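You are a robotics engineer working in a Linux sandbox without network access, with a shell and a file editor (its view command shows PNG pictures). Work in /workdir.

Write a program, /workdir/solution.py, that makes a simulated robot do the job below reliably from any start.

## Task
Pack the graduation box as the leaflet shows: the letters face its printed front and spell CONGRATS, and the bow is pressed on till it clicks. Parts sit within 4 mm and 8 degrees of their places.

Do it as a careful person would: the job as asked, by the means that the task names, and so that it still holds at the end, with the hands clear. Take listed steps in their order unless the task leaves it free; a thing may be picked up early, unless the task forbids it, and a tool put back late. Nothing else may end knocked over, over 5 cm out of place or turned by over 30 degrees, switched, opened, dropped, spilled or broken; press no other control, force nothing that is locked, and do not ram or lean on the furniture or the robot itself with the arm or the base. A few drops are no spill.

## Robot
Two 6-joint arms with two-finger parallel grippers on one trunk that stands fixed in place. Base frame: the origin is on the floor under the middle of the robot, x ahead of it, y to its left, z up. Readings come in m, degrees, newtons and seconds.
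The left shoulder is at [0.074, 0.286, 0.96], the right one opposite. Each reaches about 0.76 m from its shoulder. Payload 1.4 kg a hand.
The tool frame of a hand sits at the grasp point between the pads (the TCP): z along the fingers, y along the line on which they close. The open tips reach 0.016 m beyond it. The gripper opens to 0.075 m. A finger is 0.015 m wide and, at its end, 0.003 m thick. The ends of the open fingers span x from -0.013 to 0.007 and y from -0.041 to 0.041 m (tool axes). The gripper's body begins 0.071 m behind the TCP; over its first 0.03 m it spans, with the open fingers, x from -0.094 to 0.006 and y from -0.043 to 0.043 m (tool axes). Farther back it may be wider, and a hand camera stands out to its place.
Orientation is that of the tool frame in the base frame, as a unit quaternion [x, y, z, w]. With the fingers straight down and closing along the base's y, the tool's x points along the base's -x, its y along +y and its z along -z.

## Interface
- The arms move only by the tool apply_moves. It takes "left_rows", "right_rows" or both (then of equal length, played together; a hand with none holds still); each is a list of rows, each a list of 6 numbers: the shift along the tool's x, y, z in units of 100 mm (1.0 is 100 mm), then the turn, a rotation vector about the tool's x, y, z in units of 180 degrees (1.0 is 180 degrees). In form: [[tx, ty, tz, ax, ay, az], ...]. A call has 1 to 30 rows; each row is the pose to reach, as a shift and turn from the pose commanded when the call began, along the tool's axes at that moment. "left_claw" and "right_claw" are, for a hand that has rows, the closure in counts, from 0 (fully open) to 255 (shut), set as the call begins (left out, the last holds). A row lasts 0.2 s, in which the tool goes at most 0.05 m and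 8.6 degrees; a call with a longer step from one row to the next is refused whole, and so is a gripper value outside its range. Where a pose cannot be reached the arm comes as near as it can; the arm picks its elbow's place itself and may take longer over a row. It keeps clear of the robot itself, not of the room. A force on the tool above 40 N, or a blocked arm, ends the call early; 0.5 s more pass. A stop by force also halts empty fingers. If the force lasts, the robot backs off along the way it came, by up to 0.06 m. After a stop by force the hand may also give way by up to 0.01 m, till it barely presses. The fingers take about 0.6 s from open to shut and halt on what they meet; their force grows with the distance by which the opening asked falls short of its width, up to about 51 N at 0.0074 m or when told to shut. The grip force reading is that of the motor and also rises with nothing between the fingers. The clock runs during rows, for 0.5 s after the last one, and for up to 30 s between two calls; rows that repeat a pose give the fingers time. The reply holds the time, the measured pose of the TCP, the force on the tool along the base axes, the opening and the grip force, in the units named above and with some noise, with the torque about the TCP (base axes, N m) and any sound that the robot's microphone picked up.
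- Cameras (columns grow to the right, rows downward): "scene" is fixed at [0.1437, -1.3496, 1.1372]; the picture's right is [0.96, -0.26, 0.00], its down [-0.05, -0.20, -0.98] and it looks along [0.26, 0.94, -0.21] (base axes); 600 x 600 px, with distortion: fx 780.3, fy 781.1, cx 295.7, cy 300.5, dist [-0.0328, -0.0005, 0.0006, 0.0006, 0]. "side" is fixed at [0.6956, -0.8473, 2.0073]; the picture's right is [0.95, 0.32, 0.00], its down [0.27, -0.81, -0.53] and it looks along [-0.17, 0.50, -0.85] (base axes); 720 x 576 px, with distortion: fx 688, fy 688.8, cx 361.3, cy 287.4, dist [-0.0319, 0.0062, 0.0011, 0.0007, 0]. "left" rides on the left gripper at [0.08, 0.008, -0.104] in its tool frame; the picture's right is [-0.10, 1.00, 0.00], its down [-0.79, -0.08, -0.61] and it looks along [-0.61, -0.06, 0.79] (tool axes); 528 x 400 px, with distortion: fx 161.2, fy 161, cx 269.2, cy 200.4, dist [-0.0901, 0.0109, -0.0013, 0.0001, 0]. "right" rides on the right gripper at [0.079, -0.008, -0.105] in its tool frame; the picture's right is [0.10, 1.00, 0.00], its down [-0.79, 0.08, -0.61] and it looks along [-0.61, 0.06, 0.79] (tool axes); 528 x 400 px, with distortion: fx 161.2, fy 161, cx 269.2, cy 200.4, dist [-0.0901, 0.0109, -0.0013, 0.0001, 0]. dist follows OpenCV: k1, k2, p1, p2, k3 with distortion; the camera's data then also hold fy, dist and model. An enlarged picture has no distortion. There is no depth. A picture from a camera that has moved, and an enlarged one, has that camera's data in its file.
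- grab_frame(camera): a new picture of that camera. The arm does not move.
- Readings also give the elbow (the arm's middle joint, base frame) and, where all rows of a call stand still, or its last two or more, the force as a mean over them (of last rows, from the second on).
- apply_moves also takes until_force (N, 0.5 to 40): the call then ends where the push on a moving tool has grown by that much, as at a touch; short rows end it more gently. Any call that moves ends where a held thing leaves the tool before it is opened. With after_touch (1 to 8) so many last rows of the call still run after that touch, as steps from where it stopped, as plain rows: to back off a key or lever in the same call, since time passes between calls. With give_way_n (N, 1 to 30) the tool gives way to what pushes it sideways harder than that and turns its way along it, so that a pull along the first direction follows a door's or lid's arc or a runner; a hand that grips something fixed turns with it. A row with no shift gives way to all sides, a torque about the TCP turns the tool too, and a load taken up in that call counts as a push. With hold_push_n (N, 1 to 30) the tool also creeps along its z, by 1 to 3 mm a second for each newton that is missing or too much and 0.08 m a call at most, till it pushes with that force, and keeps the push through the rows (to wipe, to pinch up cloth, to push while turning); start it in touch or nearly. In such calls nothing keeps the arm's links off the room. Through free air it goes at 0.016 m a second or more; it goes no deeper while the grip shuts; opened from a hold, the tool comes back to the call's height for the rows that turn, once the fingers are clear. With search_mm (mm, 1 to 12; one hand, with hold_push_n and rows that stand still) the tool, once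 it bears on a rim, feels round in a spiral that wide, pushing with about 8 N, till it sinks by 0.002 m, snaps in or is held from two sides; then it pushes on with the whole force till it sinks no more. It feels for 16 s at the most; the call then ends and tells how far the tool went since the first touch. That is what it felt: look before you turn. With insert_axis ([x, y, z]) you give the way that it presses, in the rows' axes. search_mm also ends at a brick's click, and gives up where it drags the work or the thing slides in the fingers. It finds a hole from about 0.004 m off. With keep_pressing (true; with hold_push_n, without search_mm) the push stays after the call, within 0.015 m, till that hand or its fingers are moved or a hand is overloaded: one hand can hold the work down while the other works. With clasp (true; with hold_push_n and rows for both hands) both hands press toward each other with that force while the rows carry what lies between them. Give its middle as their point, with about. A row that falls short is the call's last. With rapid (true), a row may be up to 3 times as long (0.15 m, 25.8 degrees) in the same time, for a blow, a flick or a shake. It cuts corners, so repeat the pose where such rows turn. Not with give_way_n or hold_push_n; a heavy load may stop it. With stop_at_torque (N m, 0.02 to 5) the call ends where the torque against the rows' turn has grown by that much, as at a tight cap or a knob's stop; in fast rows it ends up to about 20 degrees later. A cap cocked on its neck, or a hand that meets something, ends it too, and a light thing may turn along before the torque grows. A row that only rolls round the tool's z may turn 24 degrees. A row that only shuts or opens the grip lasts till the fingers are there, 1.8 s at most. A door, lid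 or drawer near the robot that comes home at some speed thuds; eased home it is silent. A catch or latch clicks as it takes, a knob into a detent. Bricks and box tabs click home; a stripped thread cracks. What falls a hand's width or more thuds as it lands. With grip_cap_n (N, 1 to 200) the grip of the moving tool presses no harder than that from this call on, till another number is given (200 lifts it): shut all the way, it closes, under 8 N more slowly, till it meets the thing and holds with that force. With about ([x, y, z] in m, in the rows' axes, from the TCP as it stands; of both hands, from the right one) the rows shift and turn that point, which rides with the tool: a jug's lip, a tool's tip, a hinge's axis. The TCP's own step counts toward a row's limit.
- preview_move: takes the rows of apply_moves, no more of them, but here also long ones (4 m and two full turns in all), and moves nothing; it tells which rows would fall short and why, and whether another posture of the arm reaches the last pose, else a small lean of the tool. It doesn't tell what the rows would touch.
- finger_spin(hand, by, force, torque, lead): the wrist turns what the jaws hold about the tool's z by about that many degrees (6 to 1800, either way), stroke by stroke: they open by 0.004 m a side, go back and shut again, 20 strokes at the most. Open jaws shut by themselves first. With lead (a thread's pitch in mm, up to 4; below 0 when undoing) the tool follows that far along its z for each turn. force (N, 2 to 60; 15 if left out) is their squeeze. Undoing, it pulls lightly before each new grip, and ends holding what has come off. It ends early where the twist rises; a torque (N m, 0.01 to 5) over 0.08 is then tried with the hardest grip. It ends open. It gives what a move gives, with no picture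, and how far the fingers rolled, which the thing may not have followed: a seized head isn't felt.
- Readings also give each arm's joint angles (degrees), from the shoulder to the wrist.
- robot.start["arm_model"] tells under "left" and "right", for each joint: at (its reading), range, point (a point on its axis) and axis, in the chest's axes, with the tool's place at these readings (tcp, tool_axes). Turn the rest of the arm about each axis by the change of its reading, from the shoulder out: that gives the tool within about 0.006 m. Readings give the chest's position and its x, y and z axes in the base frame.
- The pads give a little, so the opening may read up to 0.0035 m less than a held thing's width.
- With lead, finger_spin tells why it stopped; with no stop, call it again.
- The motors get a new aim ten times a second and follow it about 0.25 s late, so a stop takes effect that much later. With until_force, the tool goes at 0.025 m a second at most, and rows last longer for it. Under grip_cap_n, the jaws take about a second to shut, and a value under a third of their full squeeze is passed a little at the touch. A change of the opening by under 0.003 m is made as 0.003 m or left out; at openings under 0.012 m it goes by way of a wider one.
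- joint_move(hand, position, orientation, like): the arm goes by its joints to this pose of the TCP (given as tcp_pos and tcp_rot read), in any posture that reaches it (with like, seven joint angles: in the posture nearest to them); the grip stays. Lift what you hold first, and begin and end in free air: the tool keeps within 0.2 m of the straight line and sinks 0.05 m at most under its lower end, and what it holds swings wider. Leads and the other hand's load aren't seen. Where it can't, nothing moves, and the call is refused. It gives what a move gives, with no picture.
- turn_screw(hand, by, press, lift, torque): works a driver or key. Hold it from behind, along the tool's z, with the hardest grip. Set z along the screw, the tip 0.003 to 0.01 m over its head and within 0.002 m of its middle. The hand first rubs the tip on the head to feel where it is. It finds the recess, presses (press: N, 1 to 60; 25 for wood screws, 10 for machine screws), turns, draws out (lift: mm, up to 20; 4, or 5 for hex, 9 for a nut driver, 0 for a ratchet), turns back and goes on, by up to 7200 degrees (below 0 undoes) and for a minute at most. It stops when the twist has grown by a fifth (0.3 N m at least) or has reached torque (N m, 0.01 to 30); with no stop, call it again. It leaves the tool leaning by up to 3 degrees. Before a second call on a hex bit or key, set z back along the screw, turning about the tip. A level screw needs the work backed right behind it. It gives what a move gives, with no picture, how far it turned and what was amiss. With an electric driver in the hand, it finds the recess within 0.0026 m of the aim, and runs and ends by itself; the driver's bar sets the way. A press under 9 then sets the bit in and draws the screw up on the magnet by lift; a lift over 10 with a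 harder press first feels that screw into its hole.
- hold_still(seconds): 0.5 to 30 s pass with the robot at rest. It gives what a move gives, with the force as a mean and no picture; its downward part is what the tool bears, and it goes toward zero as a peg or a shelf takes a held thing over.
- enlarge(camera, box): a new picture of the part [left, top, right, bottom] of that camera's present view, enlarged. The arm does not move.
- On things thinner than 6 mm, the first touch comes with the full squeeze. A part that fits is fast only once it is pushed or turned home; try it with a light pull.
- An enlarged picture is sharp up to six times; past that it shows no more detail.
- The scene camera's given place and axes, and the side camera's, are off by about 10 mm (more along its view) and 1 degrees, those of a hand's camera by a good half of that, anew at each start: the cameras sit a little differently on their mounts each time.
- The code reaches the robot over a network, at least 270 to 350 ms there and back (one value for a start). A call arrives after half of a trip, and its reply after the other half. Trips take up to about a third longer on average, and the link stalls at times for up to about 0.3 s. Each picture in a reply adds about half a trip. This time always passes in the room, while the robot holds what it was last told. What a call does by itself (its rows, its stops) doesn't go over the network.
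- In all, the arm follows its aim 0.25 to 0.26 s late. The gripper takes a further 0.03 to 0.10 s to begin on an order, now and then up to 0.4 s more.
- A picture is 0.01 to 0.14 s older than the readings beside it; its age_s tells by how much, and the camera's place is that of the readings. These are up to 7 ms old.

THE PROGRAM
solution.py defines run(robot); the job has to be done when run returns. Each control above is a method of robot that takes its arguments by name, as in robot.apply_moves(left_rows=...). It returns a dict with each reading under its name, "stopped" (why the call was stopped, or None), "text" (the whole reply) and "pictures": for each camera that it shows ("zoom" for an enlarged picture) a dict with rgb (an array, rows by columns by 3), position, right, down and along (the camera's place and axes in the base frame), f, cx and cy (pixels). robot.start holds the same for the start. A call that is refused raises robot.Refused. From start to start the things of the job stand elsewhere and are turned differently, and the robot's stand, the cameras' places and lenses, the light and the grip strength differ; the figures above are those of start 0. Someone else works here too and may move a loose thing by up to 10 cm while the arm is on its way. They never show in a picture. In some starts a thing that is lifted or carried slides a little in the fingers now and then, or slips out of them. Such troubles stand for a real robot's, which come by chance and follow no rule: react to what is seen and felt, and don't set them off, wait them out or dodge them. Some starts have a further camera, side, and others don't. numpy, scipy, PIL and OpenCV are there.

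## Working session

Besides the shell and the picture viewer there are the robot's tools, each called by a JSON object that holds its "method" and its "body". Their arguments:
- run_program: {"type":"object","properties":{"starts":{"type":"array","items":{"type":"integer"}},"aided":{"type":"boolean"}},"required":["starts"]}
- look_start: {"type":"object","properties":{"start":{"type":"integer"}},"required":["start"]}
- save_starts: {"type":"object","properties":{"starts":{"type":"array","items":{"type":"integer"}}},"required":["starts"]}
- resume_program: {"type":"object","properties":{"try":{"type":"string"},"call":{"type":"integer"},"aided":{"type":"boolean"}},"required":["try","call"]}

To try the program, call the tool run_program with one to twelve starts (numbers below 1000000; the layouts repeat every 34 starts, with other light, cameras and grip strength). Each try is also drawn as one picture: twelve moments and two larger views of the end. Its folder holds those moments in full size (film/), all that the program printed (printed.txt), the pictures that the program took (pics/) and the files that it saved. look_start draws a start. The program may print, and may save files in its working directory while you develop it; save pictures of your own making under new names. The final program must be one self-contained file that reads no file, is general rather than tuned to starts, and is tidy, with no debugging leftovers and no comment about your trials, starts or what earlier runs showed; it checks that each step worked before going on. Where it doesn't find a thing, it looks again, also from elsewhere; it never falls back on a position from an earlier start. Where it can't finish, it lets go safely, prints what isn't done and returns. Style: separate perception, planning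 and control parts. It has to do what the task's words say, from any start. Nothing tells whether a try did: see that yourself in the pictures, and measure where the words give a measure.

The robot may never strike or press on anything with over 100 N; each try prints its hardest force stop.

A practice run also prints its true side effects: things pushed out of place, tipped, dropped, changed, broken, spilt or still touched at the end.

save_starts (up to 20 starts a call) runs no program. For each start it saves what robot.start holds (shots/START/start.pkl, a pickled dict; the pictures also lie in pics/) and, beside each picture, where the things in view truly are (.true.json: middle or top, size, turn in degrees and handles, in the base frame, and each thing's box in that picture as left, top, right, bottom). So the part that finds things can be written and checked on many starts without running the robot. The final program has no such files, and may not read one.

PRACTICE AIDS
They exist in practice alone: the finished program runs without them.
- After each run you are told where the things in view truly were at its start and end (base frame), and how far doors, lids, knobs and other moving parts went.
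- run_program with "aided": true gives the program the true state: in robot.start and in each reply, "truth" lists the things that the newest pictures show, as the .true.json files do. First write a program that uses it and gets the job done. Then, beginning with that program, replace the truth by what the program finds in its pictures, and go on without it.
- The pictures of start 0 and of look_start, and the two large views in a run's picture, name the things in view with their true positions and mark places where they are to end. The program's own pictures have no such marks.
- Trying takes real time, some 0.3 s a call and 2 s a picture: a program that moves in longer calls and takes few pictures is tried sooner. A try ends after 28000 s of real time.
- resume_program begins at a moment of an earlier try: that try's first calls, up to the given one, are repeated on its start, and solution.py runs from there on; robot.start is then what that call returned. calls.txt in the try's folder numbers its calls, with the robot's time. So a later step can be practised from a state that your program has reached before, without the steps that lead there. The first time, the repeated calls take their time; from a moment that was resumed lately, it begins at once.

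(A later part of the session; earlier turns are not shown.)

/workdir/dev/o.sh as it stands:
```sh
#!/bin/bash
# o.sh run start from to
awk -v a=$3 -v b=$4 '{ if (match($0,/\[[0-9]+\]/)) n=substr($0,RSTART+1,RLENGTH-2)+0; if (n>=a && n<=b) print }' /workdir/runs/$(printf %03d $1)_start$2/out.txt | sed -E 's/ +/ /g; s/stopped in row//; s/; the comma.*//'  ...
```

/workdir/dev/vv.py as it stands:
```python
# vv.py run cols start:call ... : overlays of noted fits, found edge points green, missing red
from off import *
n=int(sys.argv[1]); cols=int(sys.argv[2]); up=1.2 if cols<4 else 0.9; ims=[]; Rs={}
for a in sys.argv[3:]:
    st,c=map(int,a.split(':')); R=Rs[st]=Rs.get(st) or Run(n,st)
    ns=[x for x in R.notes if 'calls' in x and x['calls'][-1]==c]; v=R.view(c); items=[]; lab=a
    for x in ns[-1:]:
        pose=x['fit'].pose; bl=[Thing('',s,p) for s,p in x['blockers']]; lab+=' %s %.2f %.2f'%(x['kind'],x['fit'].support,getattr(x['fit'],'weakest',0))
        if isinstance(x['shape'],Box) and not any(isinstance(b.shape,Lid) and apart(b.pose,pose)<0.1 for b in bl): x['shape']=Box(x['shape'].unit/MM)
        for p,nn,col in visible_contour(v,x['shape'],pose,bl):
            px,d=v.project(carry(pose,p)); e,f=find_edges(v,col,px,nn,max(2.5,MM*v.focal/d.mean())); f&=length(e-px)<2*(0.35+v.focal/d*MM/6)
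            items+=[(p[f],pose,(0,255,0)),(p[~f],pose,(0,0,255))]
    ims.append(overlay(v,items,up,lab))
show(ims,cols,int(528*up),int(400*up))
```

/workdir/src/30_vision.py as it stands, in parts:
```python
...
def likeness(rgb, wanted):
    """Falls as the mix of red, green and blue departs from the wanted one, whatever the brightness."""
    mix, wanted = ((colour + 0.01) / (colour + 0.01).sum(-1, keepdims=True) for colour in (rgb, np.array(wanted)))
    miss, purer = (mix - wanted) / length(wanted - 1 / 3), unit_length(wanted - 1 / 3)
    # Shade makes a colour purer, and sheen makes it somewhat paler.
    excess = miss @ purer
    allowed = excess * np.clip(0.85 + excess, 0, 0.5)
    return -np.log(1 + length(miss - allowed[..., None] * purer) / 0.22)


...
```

```bash
cd /workdir; sed -i 's/np.clip(0.85 + excess, 0, 0.5)/np.clip(0.92 + excess, 0, 0.5)/' src/30_vision.py; cat src/50_planning.py src/55_moves.py
```

```text
# ======================================================================================
# Planning
# ======================================================================================

def viewing_poses(model, target, table, count):
    """Poses that look at the target from as different joint angles as possible, in a short tour."""
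    distance, tilt, swing, roll = lattice([0.24, 0.3, 0.36], np.arange(0, 50, 10) * DEG,
                                          np.arange(-45, 46, 15) * DEG, np.array([-25, 0, 25]) * DEG).T
    poses = tool_pose(np.zeros(3), model.azimuth(target) + swing, tilt) @ turn(Z, roll)
    aim = origin(model.camera_in_hand) + distance[:, None] * [-0.17, 0, 0.985]
    poses[:, :3, 3] = target - np.einsum("nij,nj->ni", poses[:, :3, :3], aim)
    cameras = origin(poses @ model.camera_in_hand)
    good = (model.margin(poses) > 3 * DEG) & (origin(poses)[:, 2] > table + 0.15) & (cameras[:, 2] > table + 0.18)
    good &= (origin(poses)[:, 0] < target[0] + 0.02) & (length(origin(poses)[:, :2] - model.base[:2]) > 0.27)
    poses = poses[good & (model.joints(poses, 2)[:, 2] > 32 * DEG)]
    joints = model.joints(poses) * [2, 1, 1, 1, 1, 0.5]
    chosen = [np.argmin(length(joints - joints.mean(0)))]
    while len(chosen) < count:
        chosen.append(np.argmax(length(joints[:, None] - joints[chosen]).min(1)))
    tour = [chosen.pop(0)]
    while chosen:
        tour.append(chosen.pop(np.argmin(length(joints[chosen] - joints[tour[-1]]))))
    return poses[tour]


def radial_pose(model, outward, radius, height, tilt):
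    """A pose in the arm's own plane; the angle counts from straight ahead towards the arm's side."""
    azimuth = -model.sign * outward * DEG
    point = model.base + [radius * np.cos(azimuth), radius * np.sin(azimuth), height]
    return tool_pose(point, azimuth, tilt * DEG)


PARKING = (35, 0.3, 0.03, 5)
FIRST_LOOKS = [(0.0, 0.0), (0.06, 0.0), (0.0, 0.12), (0.0, -0.12), (-0.08, 0.0)]
SECOND_LOOKS = [(0.06, 0.07), (-0.07, -0.06), (0.0, 0.15)]
SEARCH = np.array([(0.0, 0.1), (0.0, -0.1), (-0.1, 0.0), (0.09, 0.0)])
SURVEY = {"left": [(-0.08, -0.03), (-0.26, 0.05), (-0.12, 0.2), (0.1, 0.16), (0.1, 0.42), (-0.12, 0.46), (-0.28, 0.36)],
          "right": [(0.06, -0.02), (-0.12, -0.12), (0.12, -0.36), (-0.1, -0.42), (-0.18, -0.28)]}


def search_spots(thing):
    """Where to look for a lost thing: where it should be, along the way that it was carried, and round both ends."""
    way, spots = [point[:2] for point in [origin(thing.pose)] + thing.trail], []
    for spot in way + [end + offset for end in way[:2] for offset in SEARCH]:
        if all(length(spot - other) > 0.08 for other in spots):
            spots.append(spot)
    return spots


def overview_pose(model, target, distance=0.38):
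    """The pose from which the target is seen best: steeply, clear of the fingers, from about that far."""
    radius, height, tilt = lattice(np.arange(0.26, 0.56, 0.02), np.arange(0.17, 0.38, 0.02), np.arange(-10, 41, 4) * DEG).T
    azimuth = model.azimuth(target)
    points = np.c_[model.base[:2] + radius[:, None] * [np.cos(azimuth), np.sin(azimuth)], target[2] + height]
    poses = tool_pose(points, azimuth, tilt)
    cameras = poses @ model.camera_in_hand
    rays, seen = target - origin(cameras), carry(inverse(cameras), target)
    cost = (length(rays[:, :2]) / rays[:, 2]) ** 2 + 4 * (length(rays) / distance - 1) ** 2
    cost += 6 * (np.arctan2(seen[:, 1], seen[:, 2]) + 28 * DEG) ** 2
    allowed = (model.margin(poses) > 0) & (length(points[:, :2] - model.base[:2]) < max(0.3, length(target[:2] - model.base[:2]) - 0.05))
    return poses[np.argmin(np.where(allowed, cost, np.inf))]


# ======================================================================================
# Planning: grasps, moves and paths
# ======================================================================================

HOVER, AWKWARD = 0.04, 16
PRESSING_FORCES = range(4, 32, 3)
TILTS = np.r_[np.arange(4, 53, 4), 54, 56, 58, 62, 66, 70, 74, 77] * DEG
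BACK_TILTS = np.array([-20, -12, -4]) * DEG
ALL_TILTS = np.arange(-40, 57, 4) * DEG


def twists(shape):
    return turn(Z, np.arange(shape.symmetry) * 2 * np.pi / shape.symmetry)


def opening(thing):
    grip = thing.shape.grip
    return min(FULL_GAP, grip.width * thing.shape.unit + grip.slack * MM * (1.3 if has_fallen(thing.pose) else 2))


def letting_go(thing):
    grip = thing.shape.grip
    return min(FULL_GAP, grip.width * thing.shape.unit + 2 * (grip.slack - 3) * MM)


def upright_grasps(shape):
    grip = shape.grip
    x, y, azimuth, cost, tilt = np.array([[*spot, tilt] for spot in grip.spots for tilt in np.r_[BACK_TILTS, TILTS]]).T
    hands = tool_pose(np.c_[x, y, 0 * x] * shape.unit, azimuth, tilt) @ shift(*-PAD)
    hands[:, 2, 3] += np.maximum((grip.height - grip.deeper) * shape.unit, grip.floor * shape.unit - carry(hands, TIP)[:, 2])
    return hands, cost + 2 * (tilt < 0)


def lying_grasps(shape, pose):
    """Grasps at every tilt round each line along which the jaws can shut, with the fingertips not below the part."""
    axes = shape.jaw_axes @ pose[:3, :3].T
    x, y, z = np.repeat(axes[np.abs(axes[:, 2]) < 0.65], len(ALL_TILTS), 0).T
    hands = upright(*carry(pose, [0, 0, shape.grip.height * shape.unit]), np.arctan2(-x, y)) @ turn(X, np.arcsin(z))
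    hands = hands @ turn(Y, np.pi - np.resize(ALL_TILTS, len(x))) @ shift(*-PAD)
    tips = carry(hands, lattice(FINGER[0, 1:3], np.array([-0.5, 0.5]) * shape.grip.width * shape.unit, FINGER[0, :1]))
    hands[:, 2, 3] += np.maximum(carry(pose, shape.corners)[:, 2].min() - tips[..., 2].min(1), 0)
    return inverse(pose) @ hands, (z / 0.25) ** 2


def grasps(shape, pose):
    """How a part can be taken from that pose: the hand in its frame, for each of its turns and each style, and their costs."""
    hands, cost = lying_grasps(shape, pose) if has_fallen(pose) else upright_grasps(shape)
    clear = Thing("part", shape, np.eye(4)).distance(carry(hands, CAMERA)) > CAMERA_RADIUS + 4 * MM
    return twists(shape)[:, None] @ hands[clear], cost[clear]


def awkwardness(model, hands):
    """How badly the arm stands at these poses; infinite out of reach."""
    joints = model.joints(hands, 2)
    margin = np.minimum(joints - JOINT_LOW, JOINT_HIGH - joints).min(-1)
    radial = model.azimuth(origin(hands))
    swing = np.abs(wrap(np.arctan2(-hands[..., 0, 1], hands[..., 1, 1]) - radial))
    cost = ((np.pi - lean(hands)) / (40 * DEG)) ** 2 + (swing / (60 * DEG)) ** 2 + 2 * ramp(margin, 8 * DEG, 0) ** 2
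    cost += 5 * ramp(joints[..., 2], 80 * DEG, JOINT_LOW[2]) ** 2 + 3 * ramp(model.sign * radial, 55 * DEG, 85 * DEG)
    return np.where((margin > 0) & (swing < 100 * DEG) & (np.abs(radial) < 85 * DEG), cost, np.inf)


def crowding(hands, gap, obstacles, table):
    """How close the hand comes to things at these poses; infinite where it would touch them."""
    centres, radii = hand_balls(gap)
    points = carry(hands, centres)
    near = [thing for thing in obstacles if length(origin(hands) - thing.middle).min(initial=1) < thing.shape.radius + 0.2]
    gaps = np.array([(distance - radii).min(-1) for distance in [points[..., 2] - table] + [thing.distance(points) for thing in near]])
    return np.where(gaps.min(0) > MM, np.sum(4 * ramp(gaps, 10 * MM, 0) ** 3, 0), np.inf)


@dataclass
class Seat:
    """A part's place: a point of its base, how deep it goes in there, and the thing that it lines up with."""

    base: Thing
    point: np.ndarray
    depth: float
    guide: Thing
    attitude: np.ndarray

    @classmethod
    def on_table(cls, pose, attitude):
        spot = Thing("table", None, pose)
        return cls(spot, np.zeros(3), 0.01, spot, attitude)

    @property
    def pose(self):
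        return upright(*carry(self.base.pose, self.point), heading(self.guide.pose)) @ self.attitude

    def holds(self, thing):
        miss = inverse(self.pose) @ thing.pose
        turned = thing.shape.symmetry <= 2 and abs(wrap(heading(miss), np.pi)) > 6 * DEG or lean(miss) > 2.5 * DEG
        return length(origin(miss)[:2]) < 4.5 * MM + thing.shape.wobble * thing.shape.pivot * MM and abs(miss[2, 3]) < 4 * MM and not turned


@dataclass
class Move:
    """The arm that is to move a thing, the pose of its hand in the thing's frame, and where it goes."""

    side: str
    grasp: np.ndarray
    cost: float
    seat: Seat = None


class Planner:
    def __init__(self, scene, models):
        self.scene, self.models, self.dead_ends = scene, models, []

    def hand_costs(self, side, hands, gap, thing):
        model, cost = self.models[side], np.full(hands.shape[:-2], np.inf)
        within = (hands[..., 2, 2] < -0.3) & (np.abs(hands[..., 2, 1]) < 0.66)
        cost[within] = awkwardness(model, hands[within]) + 0.2 * awkwardness(model, shift(z=0.6 * HOVER) @ hands[within])
        within = np.isfinite(cost)
        cost[within] += crowding(hands[within], gap, self.scene.others(thing), self.scene.table)
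        for pose in self.dead_ends:
            turned = 3 - np.sum(hands[..., :3, :3] * pose[:3, :3], (-1, -2))
            cost += 4 * np.exp(-(apart(hands, pose) / 0.03) ** 2 - turned / (12 * DEG) ** 2)
        return cost

    def costs(self, thing, hands, gap):
        return np.array([self.hand_costs(side, hands, gap, thing) for side in self.models])

    def taking(self, thing, pose):
        """For each arm, each turn and each style of grasp, the cost of taking the thing from that pose."""
        shape, (hands, cost) = thing.shape, grasps(thing.shape, pose)
        hands = hands[:1] if has_fallen(pose) else hands
        return cost + self.costs(thing, pose @ hands, opening(thing)) + np.resize(shape.grip.turn_costs, (len(hands), 1))

    def putting(self, thing, seat, source):
        """For each arm and each style of grasp at the source, the cost of putting the thing into the seat."""
        hands, cost = grasps(thing.shape, source)
        cost = cost + bool(seat.base.shape) * thing.shape.blindness(hands) + 3 * ramp(np.pi - lean(seat.pose @ hands), 54 * DEG, 66 * DEG)
        return np.min(cost + self.costs(thing, seat.pose @ hands, letting_go(thing)), 1, keepdims=True)

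    def cheapest(self, thing, costs):
        arm, twist, style = np.unravel_index(np.argmin(costs), costs.shape)
        return Move(list(self.models)[arm], grasps(thing.shape, thing.pose)[0][twist, style], costs.min())

    def transfer(self, thing, seat):
        return replace(self.cheapest(thing, self.taking(thing, thing.pose) + self.putting(thing, seat, thing.pose)), seat=seat)

    def drag(self, thing, goal):
        """A move along the table that keeps one grasp all the way."""
        costs = []
        for pose in slide(goal, thing.pose, 4):
            self.scene.move(thing, pose)
            costs.append(self.taking(thing, pose))
        return self.cheapest(thing, np.mean(costs, 0))

    def attitude(self, side, thing, hold, goal):
        """How to turn and tip a thing at its goal, as it lies in the hand, so that the arm stands well, and the cost of that."""
        axis = np.r_[inverse(hold)[:2, 1], 0]
        shares = np.linspace(-1, 1, 5)
        turns = twists(thing.shape)[:, None] @ screw(np.outer(shares * thing.shape.most_lean, np.r_[0, 0, 0, axis]))
        cost = self.hand_costs(side, goal @ turns @ inverse(hold), letting_go(thing), thing) + 3 * np.abs(shares)
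        return turns[np.unravel_index(np.argmin(cost), cost.shape)], cost.min()

    def refuges(self, side, thing, hold):
        """Seats that a thing can be put into as it lies in the hand: the handiest two of each kind."""
        attitudes = [turn(X, 25 * DEG), turn(X, 90 * DEG)] * bool(thing.shape.patch) + [thing.pose]
        for seats in [self.stands(thing)] + [self.tipped_seats(thing, attitude) for attitude in attitudes]:
            costs = [self.attitude(side, thing, hold, seat.pose)[1] for seat in seats]
            yield from (seats[index] for index in np.argsort(costs)[:2] if np.isfinite(costs[index]))

    def pressing(self, thing):
        """The arm that is to press on top of the thing with shut fingers, and the pose of its hand."""
        top, choices = carry(thing.pose, [0, 0, thing.shape.height]), []
        for side, model in self.models.items():
            hands = tool_pose(top, model.azimuth(top), TILTS) @ shift(*-TIP)
            choices += zip(self.hand_costs(side, hands, 0, thing), itertools.repeat(side), hands)
        return min(choices, key=lambda choice: choice[0])[1:]

    def room(self, shape, poses, obstacles):
        """At each pose, the least distance from the part's footprint to the table's edge and to the obstacles."""
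        rims = carry(poses, shape.footprint)
        edge = depth_in(self.scene.outline, rims[..., :2])
        return np.min([edge] + [thing.beside(rims) for thing in obstacles], 0).min(-1)

    def hazard(self, thing, poses):
        """The cost of carrying a thing that may slip to these places: a long way, or near the table's edge."""
        return 8 * apart(poses, thing.pose) + 8 * ramp(depth_in(self.scene.outline, origin(poses)[..., :2]), 0.16, 0.03) ** 2

    def free_places(self, thing, reserved):
        """Places to set the thing down, those first that are handy for an arm and near to it."""
        yaws = [0] if thing.shape.symmetry > 2 else np.arange(0, 180, 30) * DEG
        x, y, yaw = lattice(np.arange(0.25, 0.7, 0.03), np.arange(-0.66, 0.67, 0.03), yaws).T
        poses = upright(x, y, self.scene.table, yaw)
        room = self.room(thing.shape, poses, self.scene.others(thing) + list(reserved))
        handy = np.min([np.abs(length(np.c_[x, y] - model.base[:2]) - 0.38) for model in self.models.values()], 0)
        order = np.argsort(handy + 0.04 * self.hazard(thing, poses) - 2 * np.minimum(room, 0.05))
        return poses[order[room[order] > 0.02]]

    def table_seats(self, thing, reserved=()):
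        """The handiest free places, and some of all the others."""
        places = self.free_places(thing, reserved)
        return [Seat.on_table(place, np.eye(4)) for place in np.r_[places[:24], places[24::len(places) // 24 + 1]]]

    def tipped_seats(self, thing, attitude):
        """Seats on the table in which the thing is tipped as in that pose, facing all ways."""
        corners = carry(attitude, thing.shape.corners)
        attitude = shift(*-corners.mean(0)[:2], -corners[:, 2].min()) @ attitude
        return [Seat.on_table(place, turn(Z, yaw) @ attitude)
                for place in self.free_places(thing, ())[:48:6] for yaw in np.arange(0, 360, 30) * DEG]

    def stands(self, thing):
        """Seats in which the thing can wait upright. A round thing rights itself when it is set down tipped."""
        if not isinstance(thing.shape, Pick):
            return self.tipped_seats(thing, turn(X, 25 * DEG)) if has_fallen(thing.pose) else self.table_seats(thing)
        unit, taken = thing.shape.unit, [pick.base for pick in self.scene.picks]
        return [Seat(cake, np.array([0, 0, Cake.HOLE_FLOOR * unit]), Cake.HOLE_DEPTH * unit, self.scene.box, turn(Z, yaw))
                for cake in self.scene.cakes if cake not in taken for yaw in np.arange(0, 180, 30) * DEG]

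    def stopover(self, thing, seats, goals=()):
        """The move to the best of the seats on the way to any of the goals; its cost is that of both moves."""
        def left_in(seat):
            return seat.pose if has_fallen(seat.pose) else thing.shape.levelled(seat.pose)

        taking, best = self.taking(thing, thing.pose), Move(None, None, np.inf)
        if not seats or not np.isfinite(taking).any():
            return best
        onward = np.min([self.putting(thing, goal, left_in(seats[0])) for goal in goals], 0) if goals else 0
        hazards = self.hazard(thing, np.array([seat.pose for seat in seats]))
        for seat, hazard in zip(seats, hazards - hazards.min()):
            cost = np.min(self.taking(thing, left_in(seat)) + onward) + hazard
            if cost + taking.min() < best.cost:
                move = self.cheapest(thing, cost + taking + self.putting(thing, seat, thing.pose))
                best = replace(move, seat=seat) if move.cost < best.cost else best
        return best

    def next_move(self, thing, seat):
        """The move straight to the seat or, where that is awkward, one to a place from which it is easier."""
        fallen, move = has_fallen(thing.pose), self.transfer(thing, seat)
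        if fallen and not isinstance(thing.shape, Pick):
            move.cost = np.inf
        if move.cost > 10:
            other = self.stopover(thing, self.stands(thing), [seat])
            move = other if other.cost + 2 < move.cost else move
        for attitude in (turn(X, 90 * DEG), thing.pose):
            if fallen and move.cost > 10:
                other = self.stopover(thing, self.tipped_seats(thing, attitude), self.stands(thing))
                move = other if other.cost + 6 < move.cost else move
        return move

    def tow(self, insert, seat):
        """How to draw the insert nearer with shut fingers in a hole: the arm, the hand's path and where it ends."""
        side = min(self.models, key=lambda side: length(self.models[side].base - insert.middle))
        model, putting, best = self.models[side], self.putting(insert, seat, insert.pose), (np.inf, None, None)
        holes = carry(insert.pose, np.c_[SLOTS, np.full(len(SLOTS), 3)] * insert.shape.unit)
        swings, tilts = np.meshgrid(np.array([-20, 0, 20]) * DEG, TILTS, indexing="ij")
        for hole, slant in itertools.product(holes[np.argsort(length(holes - model.base))[:4]], np.arange(-60, 61, 20) * DEG):
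            way = -turn(Z, model.azimuth(hole) + slant)[:3, 0]
            tips = hole + np.arange(0, 0.17, 0.02)[:, None] * way
            hands = tool_pose(tips[:, None, None], model.azimuth(tips)[:, None, None] + swings, tilts) @ shift(*-TIP)
            costs = self.hand_costs(side, hands, 0, insert)
            for count, pose in enumerate(trail(insert.pose, tips + 0.022 * way, 0.012), 2):
                worst = costs[:count].min(2).max(0)
                if not np.isfinite(worst.min()) or self.room(insert.shape, pose, self.scene.others(insert)) < 0:
                    break
                taking = self.taking(insert, pose)
                cost = 0.5 * worst.min() + min(taking.min(), 15) + min(np.min(taking + putting), 12)
                cost += 20 * max(length(origin(pose) - model.base), 0.6)
                if cost < best[0]:
                    chosen = np.argmin(worst)
                    best = cost, hands[np.arange(count), chosen, costs[:count, chosen].argmin(1)], pose
        if best[1] is None:
            raise Trouble("the insert is out of reach")
        return side, *best[1:]

    def swept(self, thing, goal):
        return [Thing(thing.name, thing.shape, pose) for pose in slide(thing.pose, goal, 7)]

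    def clearing(self, thing, goal):
        """The move that takes a thing out of the box's way, and leaves room to set down an insert that lies far off."""
        insert, reserved = self.scene.insert, self.swept(self.scene.box, goal)
        if not insert.base and self.taking(insert, insert.pose).min() > 2:
            reserved += [replace(insert, pose=pose) for pose in self.free_places(insert, reserved)[:1]]
        return self.stopover(thing, self.table_seats(thing, reserved))

    def in_the_way(self, thing, goal):
        swept = self.swept(thing, goal)
        return [other for other in self.scene.loose_things if min(part.beside(other.middle) for part in swept)
                < min(other.shape.radius + 0.02, thing.beside(other.middle) - 3 * MM)]

    def packing_cost(self, poses):
        """How awkward the corner slots are to fill, with the box at each of these poses; the far arm needs a stopover."""
        cost = 0
        for things, height in ((self.scene.cakes, 4), (self.scene.picks, 20)):
            shape, source = things[0].shape, np.mean([thing.middle for thing in things], 0)
            hands = grasps(shape, np.eye(4))[0][::max(1, shape.symmetry // 8)].reshape(-1, 4, 4)
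            near, far = sorted(self.models.values(), key=lambda model: length(model.base - source))
            for x, y in (SLOTS[0], SLOTS[3], SLOTS[4], SLOTS[7]):
                slots = (poses @ shift(x * shape.unit, y * shape.unit, height * shape.unit))[:, None] @ hands
                costs = np.minimum(awkwardness(near, slots), awkwardness(far, slots) + 3) + shape.blindness(hands)
                cost = cost + 12 * np.tanh(costs.min(1) / 12)
        return cost

    def blocking_cost(self, poses):
        """How much harder it is to take the far ones of the small things, with the full box at each of these poses."""
        full_box, cost = Thing("full box", self.scene.lid.shape, np.eye(4)), 0
        for thing in self.scene.loose_things:
            hands, styles = grasps(thing.shape, thing.pose)
            hands = thing.pose @ hands
            costs = styles + np.min([awkwardness(model, hands) for model in self.models.values()], 0)
            if 1.5 < costs.min() < np.inf:
                costs += crowding(hands, opening(thing), self.scene.others(thing, *self.scene.stack(self.scene.box)), self.scene.table)
                best = np.unravel_index(np.argsort(costs, None)[:40], costs.shape)
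                blocked = costs[best] + crowding(inverse(poses)[:, None] @ hands[best], opening(thing), [full_box], -1)
                cost = cost + np.minimum(blocked.min(1), 40)
        return cost

    def packing_places(self):
        """Places for the box that are better than its own, the best first: handy for both arms, with little to clear away."""
        scene, box = self.scene, self.scene.box
        x, y, yaw = lattice(np.arange(-0.2, 0.05, 0.02), np.arange(-0.09, 0.1, 0.03), np.arange(-24, 25, 12) * DEG).T
        poses = upright(*(origin(box.pose) + np.c_[x, y, 0 * x]).T, heading(box.pose) + yaw)
        fixed = [thing for thing in (scene.rack, scene.insert, scene.lid, scene.leaflet) if not thing.base]
        room = np.array([self.room(box.shape, pose, fixed) for pose in slide(box.pose, poses, 5)])
        poses = np.r_[[box.pose], poses[(room[1:].min(0) > np.minimum(room[0], 0.02)) & (room[-1] > 0.02)]]
        cost = self.packing_cost(poses) + self.blocking_cost(poses) + 4 * (np.arange(len(poses)) > 0)
        cost += [len(self.in_the_way(box, pose)) for pose in poses]
        return poses[np.argsort(cost)[:np.sum(cost < cost[0])]]


def slide(first, last, count):
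    """Poses from one upright pose to another."""
    share = np.linspace(0, 1, count).reshape((-1,) + (1,) * (np.ndim(last) - 2))
    points = origin(first) + share[..., None] * (origin(last) - origin(first))
    return upright(*np.moveaxis(points, -1, 0), heading(first) + share * wrap(heading(last) - heading(first)))


def trail(pose, hooks, play, gyration=0.085):
    """The poses of a flat thing that a hook with some play draws along a line of points."""
    point = carry(inverse(pose), hooks[0])
    for hook in hooks[1:] - play * unit_length(hooks[1] - hooks[0]):
        lever = np.cross([0, 0, 1], carry(pose, point) - origin(pose)) / gyration
        step = np.linalg.solve(np.eye(3) + np.outer(lever, lever), hook - carry(pose, point))
        pose = upright(*origin(pose) + step, heading(pose) + lever @ step / gyration)
        yield pose


def blend(first, last, shares=np.linspace(0, 1, 16)):
    """Poses along the straight line from one to the other."""
    poses = first @ screw(shares[:, None] * unscrew(inverse(first) @ last))
    poses[:, :3, 3] = origin(first) + shares[:, None] * (origin(last) - origin(first))
    return poses


def swing(model, first, last, dip):
    """Poses from one to the other that go round the arm's base, drawn in by the dip at half way."""
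    time = np.linspace(0, 1, 32)
    shares = time - (dip > 0) * 0.9 * np.sin(2 * np.pi * time) / (2 * np.pi)
    planes = shift(*model.base) @ turn(Z, np.interp(shares, [0, 1], model.azimuth(origin(np.array([first, last])))))
    local = blend(inverse(planes[0]) @ first, inverse(planes[-1]) @ last, shares)
    local[:, 0, 3] -= np.clip(local[:, 0, 3] - 0.3, 0, dip * np.sin(np.pi * time))
    return planes @ local


def bent(joints, least):
    """Draws the hand towards the shoulder as far as is needed to keep the elbow bent."""
    return joints + np.maximum(least - joints[..., 2:3], 0) * [0, -0.49, 1, -0.51, 0, 0]


def within_reach(model, poses, least_bend):
    return model.forward(bent(model.backward(poses), least_bend))


def route(scene, model, first, last, gap, load=None):
    """The way up and the way across, high without a load, and with one as low as is safe and over the table."""
    centres, radii = hand_balls(gap)
    if load:
        centres = np.r_[centres, carry(inverse(first) @ load.pose, load.shape.footprint)]
        radii = np.r_[radii, np.full(len(centres) - len(radii), 5 * MM + 0.15 * load.shape.radius)]
    bends = np.clip(model.backward(np.array([first, last]))[:, 2], 30 * DEG, 45 * DEG)
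    lowest, ways = max(first[2, 3], last[2, 3], 0 if load else scene.table + 0.135), []
    for height in lowest + np.arange(0, 0.17, 0.015):
        up, down = (within_reach(model, blend(end, shift(z=height - end[2, 3]) @ end), bend) for end, bend in zip((first, last), bends))
        for dip in (0, 0.06, 0.12):
            across = within_reach(model, swing(model, up[-1], down[-1], dip), np.linspace(*bends, 32)[:, None])
            points = carry(across, centres)
            room = min((thing.distance(points) - radii).min() - thing.shape.berth for thing in scene.others(load))
            if load:
                inside = depth_in(scene.outline, origin(across)[:, :2])
                room = min(room, inside.min() - min(inside[0], inside[-1], 0.1) + 5 * MM)
            if room > 0:
                return up, across
            ways.append((room, up, across))
    return max(ways, key=lambda way: way[0])[1:]
```

```bash
cd /workdir/dev; ./o.sh 71 51 935 1010 160 | head -50; echo; ./o.sh 71 41 786 835 160 | grep -v hover | head -40
```

```text
[935] down pick R err 1.0 -0.6 0.9 | -0.0 -0.1 0.1 gap 43.0 grip 0.0 F -1.0 -0.4 0.8 J3 79
[937] locate pick R sup 1.00 n 136 d -2.3 0.2 -0.1 | -0.7 3.2 -0.4 | truth -2.2 0.9 4.3 yaw 89.3
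[938] gripped pick R err 1.5 -0.3 0.9 | 0.0 -0.1 0.7 gap 26.5 grip 13.9 F 0.3 -0.4 1.0 J3 79
[943] locate pick R sup 1.00 n 108 d -1.8 0.9 0.4 | -1.0 3.7 0.2 | truth -1.3 1.1 4.3 yaw 89.6
[947] locate box sup 0.98 n 183 d 0.5 -0.4 -0.6 | -0.0 0.1 0.1 | truth -0.0 0.5 3.5 yaw -90.0
[948] locate chocolate sup 0.88 n 172 d -0.2 -1.3 0.0 | -0.2 -0.1 0.6 | truth 0.2 0.1 4.0 yaw 22.2
[948] locate pick C sup 0.96 n 83 d -2.5 -0.3 -0.1 | -0.6 4.6 -0.3 | truth -0.1 -0.3 3.5 yaw 89.6
[948] stand pick C -0.8 0.9 yaw 0.6 truth -0.9 0.8 tilt 5
[949] locate lemon cake sup 0.84 n 163 d -0.0 -1.1 0.0 | -0.1 -0.3 -0.1 | truth -0.1 0.2 3.9 yaw 22.0
[949] locate pick O sup 0.87 n 119 d -1.8 1.1 0.1 | 1.5 3.3 -0.9 | truth 0.0 -0.1 4.4 yaw 89.4
[949] stand pick O -0.3 0.8 yaw -0.7 truth -0.5 0.6 tilt 5
[950] locate red velvet sup 0.92 n 138 d 0.4 -1.3 -0.0 | -0.0 -0.1 -0.0 | truth 0.6 0.1 4.0 yaw -22.4
[950] locate pick N sup 0.90 n 113 d 0.2 -0.2 0.0 | -0.5 -0.3 -0.5 | truth 0.5 -0.8 3.4 yaw 89.9
[950] stand pick N -1.0 -0.8 yaw -0.1 truth -2.5 -1.2 tilt 0
[951] locate lemon cake sup 0.83 n 153 d 0.5 -1.4 -0.0 | -0.1 -0.1 -0.4 | truth 0.7 0.4 4.0 yaw -22.3
[951] locate pick G sup 0.94 n 54 d -2.0 -0.2 0.1 | -0.9 2.8 0.5 | truth 0.9 -1.2 4.4 yaw 89.8
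[951] stand pick G 2.7 -0.1 yaw -0.2 truth 1.0 -1.0 tilt 4
[952] locate lemon cake sup 0.87 n 174 d -0.9 -3.0 0.0 | 0.1 -0.1 1.1 | truth -0.1 0.1 4.0 yaw -22.2
[952] locate pick R sup 1.00 n 92 d -0.1 1.4 -0.4 | -1.0 3.4 -1.4 | truth 0.3 -0.3 3.3 yaw 89.5
[952] stand pick R 0.2 -0.1 yaw -0.5 truth -0.2 -0.2 tilt 4
[953] locate red velvet sup 0.88 n 174 d 0.1 -0.6 0.0 | -0.0 -0.1 0.3 | truth 0.2 0.2 4.0 yaw 22.3
[953] locate pick A sup 0.96 n 76 d -1.0 -0.8 -0.0 | -0.7 1.6 -0.9 | truth -0.1 0.3 3.4 yaw 89.4
[953] stand pick A -1.4 0.6 yaw 0.4 truth -1.6 0.9 tilt 3
[954] locate lemon cake sup 0.84 n 164 d 0.3 -1.0 0.0 | 0.3 -0.3 -0.5 | truth 0.0 0.3 3.9 yaw 22.4
[954] locate pick T sup 1.00 n 64 d -0.1 0.3 -0.0 | 0.3 -0.1 0.3
[954] stand pick T -1.1 0.3 yaw 0.6 
[955] locate chocolate sup 0.92 n 143 d 0.6 -1.1 -0.0 | 0.2 -0.2 0.2 | truth 0.4 0.4 4.0 yaw -22.1
[955] locate pick S sup 0.89 n 56 d 0.1 -0.4 -0.0 | -0.4 -0.3 -0.4
[955] stand pick S -0.7 -1.5 yaw 0.8 
== lid left tilt 44 cost 6.9 lean 0 hand 44 -> table lean 0
[958] locate lid sup 0.13 n 86 d -13.3 13.8 -2.3 | -0.1 -0.0 -10.3
[958] LOST lid
[963] again lid sup 1.00 n 95 d -3.1 -0.6 4.1 | 0.3 0.5 -0.0
== lid left tilt 54 cost 9.5 lean 0 hand 54 -> table lean 0
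[966] locate lid sup 0.92 n 101 d 2.0 -0.0 -1.1 | 0.1 0.1 -0.1
[966] LOST lid
[971] again lid sup 0.96 n 111 d -4.2 -0.9 4.3 | 0.4 0.5 -0.1
== lid left tilt 54 cost 9.4 lean 0 hand 54 -> table lean 0
[974] locate lid sup 0.96 n 98 d 2.6 0.4 -1.3 | 0.1 0.1 -0.0
[976] locate lid sup 0.97 n 155 d -2.8 0.1 0.7 | 0.4 0.1 -0.3
[978] down lid err 1.1 0.5 0.4 | 0.0 -0.2 -0.0 gap 44.9 grip 0.0 F 1.3 0.5 0.7 J3 56
[980] locate lid sup 0.85 n 111 d 0.5 0.4 -2.1 | 0.6 0.1 0.1
[981] gripped lid err 0.6 1.4 2.7 | -0.1 -0.2 0.0 gap 19.7 grip 16.8 F -0.8 -1.0 0.5 J3 56
[985] hold lid sup 0.83 n 116 d -1.4 0.9 0.5 | 0.8 0.9 -0.2
[985] miss lid max 1.1 z 19.0 26.2
[986] hover lid err 0.4 0.1 0.3 | 0.1 0.1 0.0 gap 19.7 grip 16.6 F -0.1 -1.1 0.0 J3 129
[988] hold lid sup 0.83 n 115 d -1.2 0.8 0.4 | 0.7 0.7 -0.2
[988] miss lid max 1.4 z -0.6 1.6
[989] seated lid err 1.8 1.0 3.2 | 0.3 -0.8 0.2 gap 19.7 grip 16.0 F -0.2 0.0 1.3 J3 130
[991] hold lid sup 0.84 n 117 d -2.3 1.0 -0.1 | 0.9 1.7 -0.9

[786] locate pick A sup 1.00 n 128 d -0.4 0.3 -0.4 | -0.2 0.5 0.1 | truth 1.4 0.1 -1.6 yaw -89.7
[787] gripped pick A err -1.1 1.6 -1.0 | 0.1 0.1 0.1 gap 26.9 grip 11.0 F 0.2 0.5 0.2 J3 121
[792] hold pick A sup 1.00 n 113 d -0.0 -1.8 -0.0 | -3.5 1.1 -0.0 | truth 1.4 0.7 -0.6 yaw -89.6
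[793] locate box sup 0.88 n 114 d 0.2 1.3 0.6 | 0.1 0.1 0.0 | truth 1.6 0.6 -1.5 yaw -89.5
[794] locate red velvet sup 0.73 n 251 d -1.1 0.2 0.2 | 0.2 -0.1 0.6 | truth 1.8 0.9 -1.3 yaw -22.0
[794] miss pick A max 1.7 z 49.3 49.3
[797] hold pick A sup 0.97 n 110 d -0.1 -1.8 -0.2 | -3.6 1.3 -0.2 | truth 1.6 0.6 -1.9 yaw -89.7
[798] locate box sup 0.97 n 116 d -0.6 -0.5 -0.5 | 0.1 0.0 -0.0 | truth 1.1 0.1 -2.0 yaw -89.6
[799] locate red velvet sup 0.77 n 137 d 0.3 0.0 -0.2 | -0.1 0.1 -0.6 | truth 1.6 0.5 -2.0 yaw 22.3
[799] miss pick A max 1.9 z -3.1 -3.1
[803] hold pick A sup 0.97 n 110 d -0.2 -1.9 -0.2 | -3.9 1.7 0.0 | truth 0.8 0.6 -1.8 yaw -89.3
[804] locate box sup 0.96 n 94 d -0.1 0.4 -0.0 | 0.1 0.1 -0.0 | truth 1.0 0.5 -2.0 yaw -89.6
[805] locate red velvet sup 0.74 n 145 d -0.2 -0.1 0.0 | -0.1 0.2 0.2 | truth 1.3 0.9 -2.0 yaw -22.5
[805] miss pick A max 1.0 z 1.8 1.8
[806] seated pick A err -0.8 0.0 -0.3 | 0.1 -0.0 -0.2 gap 26.9 grip 11.2 F -0.7 0.5 0.5 J3 76
[808] hold pick A sup 0.97 n 86 d 0.9 -1.2 -0.1 | -2.5 -0.6 -0.7 | truth 1.9 1.3 -1.5 yaw 89.4
[808] locate red velvet sup 0.59 n 54 d -0.6 -0.2 -0.1 | 0.0 0.1 7.6 | truth 0.7 0.7 -2.1 yaw -14.8
[808] miss pick A max 1.8 z -0.0 -0.0
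[809] seated pick A err 0.0 1.1 1.1 | 0.2 -0.5 0.0 gap 26.9 grip 11.4 F -3.1 -1.3 0.1 J3 72
[811] hold pick A sup 0.90 n 49 d 0.1 -0.0 -0.0 | -0.6 0.6 -0.7 | truth 0.7 1.6 -2.6 yaw 89.4
[811] locate red velvet sup 0.14 n 58 d 2.2 -5.7 0.1 | 0.0 0.1 9.9 | truth 2.9 -5.0 -2.0 yaw -5.0
[811] LOST red velvet cake
[818] again box sup 0.98 n 207 d -6.4 2.0 0.6 | 0.1 0.1 -0.5 | truth 1.7 -0.1 -0.4 yaw -89.5
[824] seen red velvet cake ['0.92/289/0', '0.39/216/111', '0.67/24/120', '0.74/19/170'] 0
[825] again red velvet sup 0.90 n 205 d -2.5 0.7 4.3 | 0.1 -0.2 -0.2 | truth 1.7 -1.4 -0.1 yaw -22.1
[831] hold pick A sup 0.77 n 110 d 0.2 -1.8 -0.1 | -3.6 1.0 0.6 | truth 3.0 -0.2 -1.4 yaw -89.5
[832] locate red velvet sup 0.88 n 239 d -1.4 2.3 4.5 | 0.3 -0.3 -0.4 | truth 2.8 0.1 0.1 yaw -22.3
[833] locate red velvet sup 0.72 n 236 d 1.9 1.1 -4.1 | 0.2 -0.3 -0.1 | truth 4.7 1.3 -4.0 yaw -22.3
[833] miss pick A max 19.5 z 164.5 164.5
```

```bash
cd /workdir/dev; ./o.sh 71 41 833 900 160 | grep -v hover | grep -v "hold " | head -40; python vv.py 71 3 51:958 51:966 41:805 41:808 41:811 41:833
```

```text
[833] locate red velvet sup 0.72 n 236 d 1.9 1.1 -4.1 | 0.2 -0.3 -0.1 | truth 4.7 1.3 -4.0 yaw -22.3
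[833] miss pick A max 19.5 z 164.5 164.5
[838] locate red velvet sup 0.76 n 115 d -3.2 -1.3 1.9 | -0.4 0.1 -0.5 | truth 1.7 0.1 -2.0 yaw 22.2
[839] locate red velvet sup 0.70 n 114 d 2.8 1.3 -1.9 | -0.3 -0.0 -1.1 | truth 4.4 1.5 -3.9 yaw 21.1
[839] miss pick A max 1.9 z -1.1 -1.1
[844] locate red velvet sup 0.79 n 133 d -2.5 -0.7 1.6 | -0.1 0.1 1.1 | truth 2.0 0.7 -2.3 yaw 22.2
[845] locate red velvet sup 0.76 n 131 d 2.1 1.1 -1.6 | -0.2 -0.0 -0.8 | truth 4.0 1.8 -3.9 yaw 21.4
[845] miss pick A max 1.5 z 1.0 1.0
[850] locate red velvet sup 0.74 n 97 d -2.7 -1.4 1.8 | -0.3 0.2 1.3 | truth 1.4 0.4 -2.1 yaw -22.3
[851] locate red velvet sup 0.67 n 93 d 2.9 1.4 -1.9 | -0.3 0.0 -1.5 | truth 4.3 1.8 -4.0 yaw 21.2
[851] miss pick A max 0.9 z -1.8 -1.8
[852] seated pick A err 8.4 0.8 6.4 | 0.2 -1.9 -0.0 gap 26.9 grip 10.7 F -0.9 0.5 2.9 J3 74
[854] locate red velvet sup 0.69 n 45 d -3.9 -2.5 -0.5 | -0.1 -0.0 0.9 | truth 0.3 0.2 -3.4 yaw 22.1
[854] miss pick A max 15.7 z 6.9 6.9
[860] locate red velvet sup 0.84 n 165 d 1.0 1.0 2.8 | 0.0 0.2 0.7 | truth 1.4 0.2 -1.6 yaw -22.2
[861] locate red velvet sup 0.68 n 185 d 2.2 1.2 -2.0 | 0.1 0.0 -0.6 | truth 3.6 1.3 -3.7 yaw 22.2
[861] miss pick A max 6.7 z 19.3 19.3
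[865] locate red velvet sup 0.77 n 106 d -1.8 -1.2 1.4 | -0.3 0.1 0.1 | truth 1.8 0.3 -2.2 yaw 22.3
[866] locate red velvet sup 0.74 n 106 d 2.5 1.3 -1.7 | -0.3 0.0 -0.9 | truth 4.2 1.5 -3.9 yaw 21.4
[866] miss pick A max 2.6 z -1.6 -1.6
[871] locate red velvet sup 0.81 n 118 d -2.1 -1.1 1.6 | -0.2 0.1 0.8 | truth 2.2 0.4 -2.4 yaw 22.1
[872] locate red velvet sup 0.74 n 115 d 2.2 1.1 -1.6 | -0.2 -0.0 -0.9 | truth 4.4 1.5 -3.9 yaw 21.3
[872] miss pick A max 0.4 z 0.7 0.7
[873] seated pick A err -1.7 0.1 0.3 | 0.1 0.1 -0.1 gap 26.9 grip 11.2 F 0.0 0.3 1.0 J3 74
[875] locate red velvet sup 0.26 n 19 d 1.5 5.4 -0.5 | -0.0 0.0 6.0 | truth 3.9 6.9 -4.4 yaw -17.7
[875] miss pick A max 0.7 z 0.2 0.2
[876] seated pick A err 0.0 -0.3 2.1 | 0.1 -0.0 0.1 gap 26.9 grip 10.7 F -3.5 -0.6 1.2 J3 69
[878] locate red velvet sup 0.56 n 41 d 1.9 0.1 -0.5 | 0.1 0.1 3.4 | truth 4.4 2.5 -4.4 yaw -22.3
[878] miss pick A max 3.2 z 2.4 2.4
[881] locate pick A sup 1.00 n 128 d 0.8 -2.2 2.7 | 2.8 -3.9 0.6 | truth 1.3 -0.0 -1.8 yaw -89.2
== red velvet cake right tilt 28 cost 10.4 
[885] locate red velvet sup 0.83 n 171 d -3.5 -1.7 3.4 | 0.1 -0.2 0.5 | truth 0.8 0.8 -1.0 yaw -21.7
[887] locate red velvet sup 0.71 n 187 d -0.7 0.2 -0.6 | 0.2 0.1 0.3 | truth 0.1 0.9 -1.5 yaw -21.4
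[889] down red velvet err -1.1 1.4 -2.3 | 0.1 0.3 0.0 gap 59.8 grip 0.1 F 0.1 0.7 2.6 J3 46
[891] locate red velvet sup 0.68 n 170 d 0.5 -0.3 -0.4 | 0.3 0.1 0.6 | truth 0.7 0.6 -1.9 yaw -20.8
[896] gripped red velvet err -0.2 2.0 -1.8 | 0.1 0.1 -0.2 gap 38.9 grip 1.3 F 0.5 -0.1 1.5 J3 45
```

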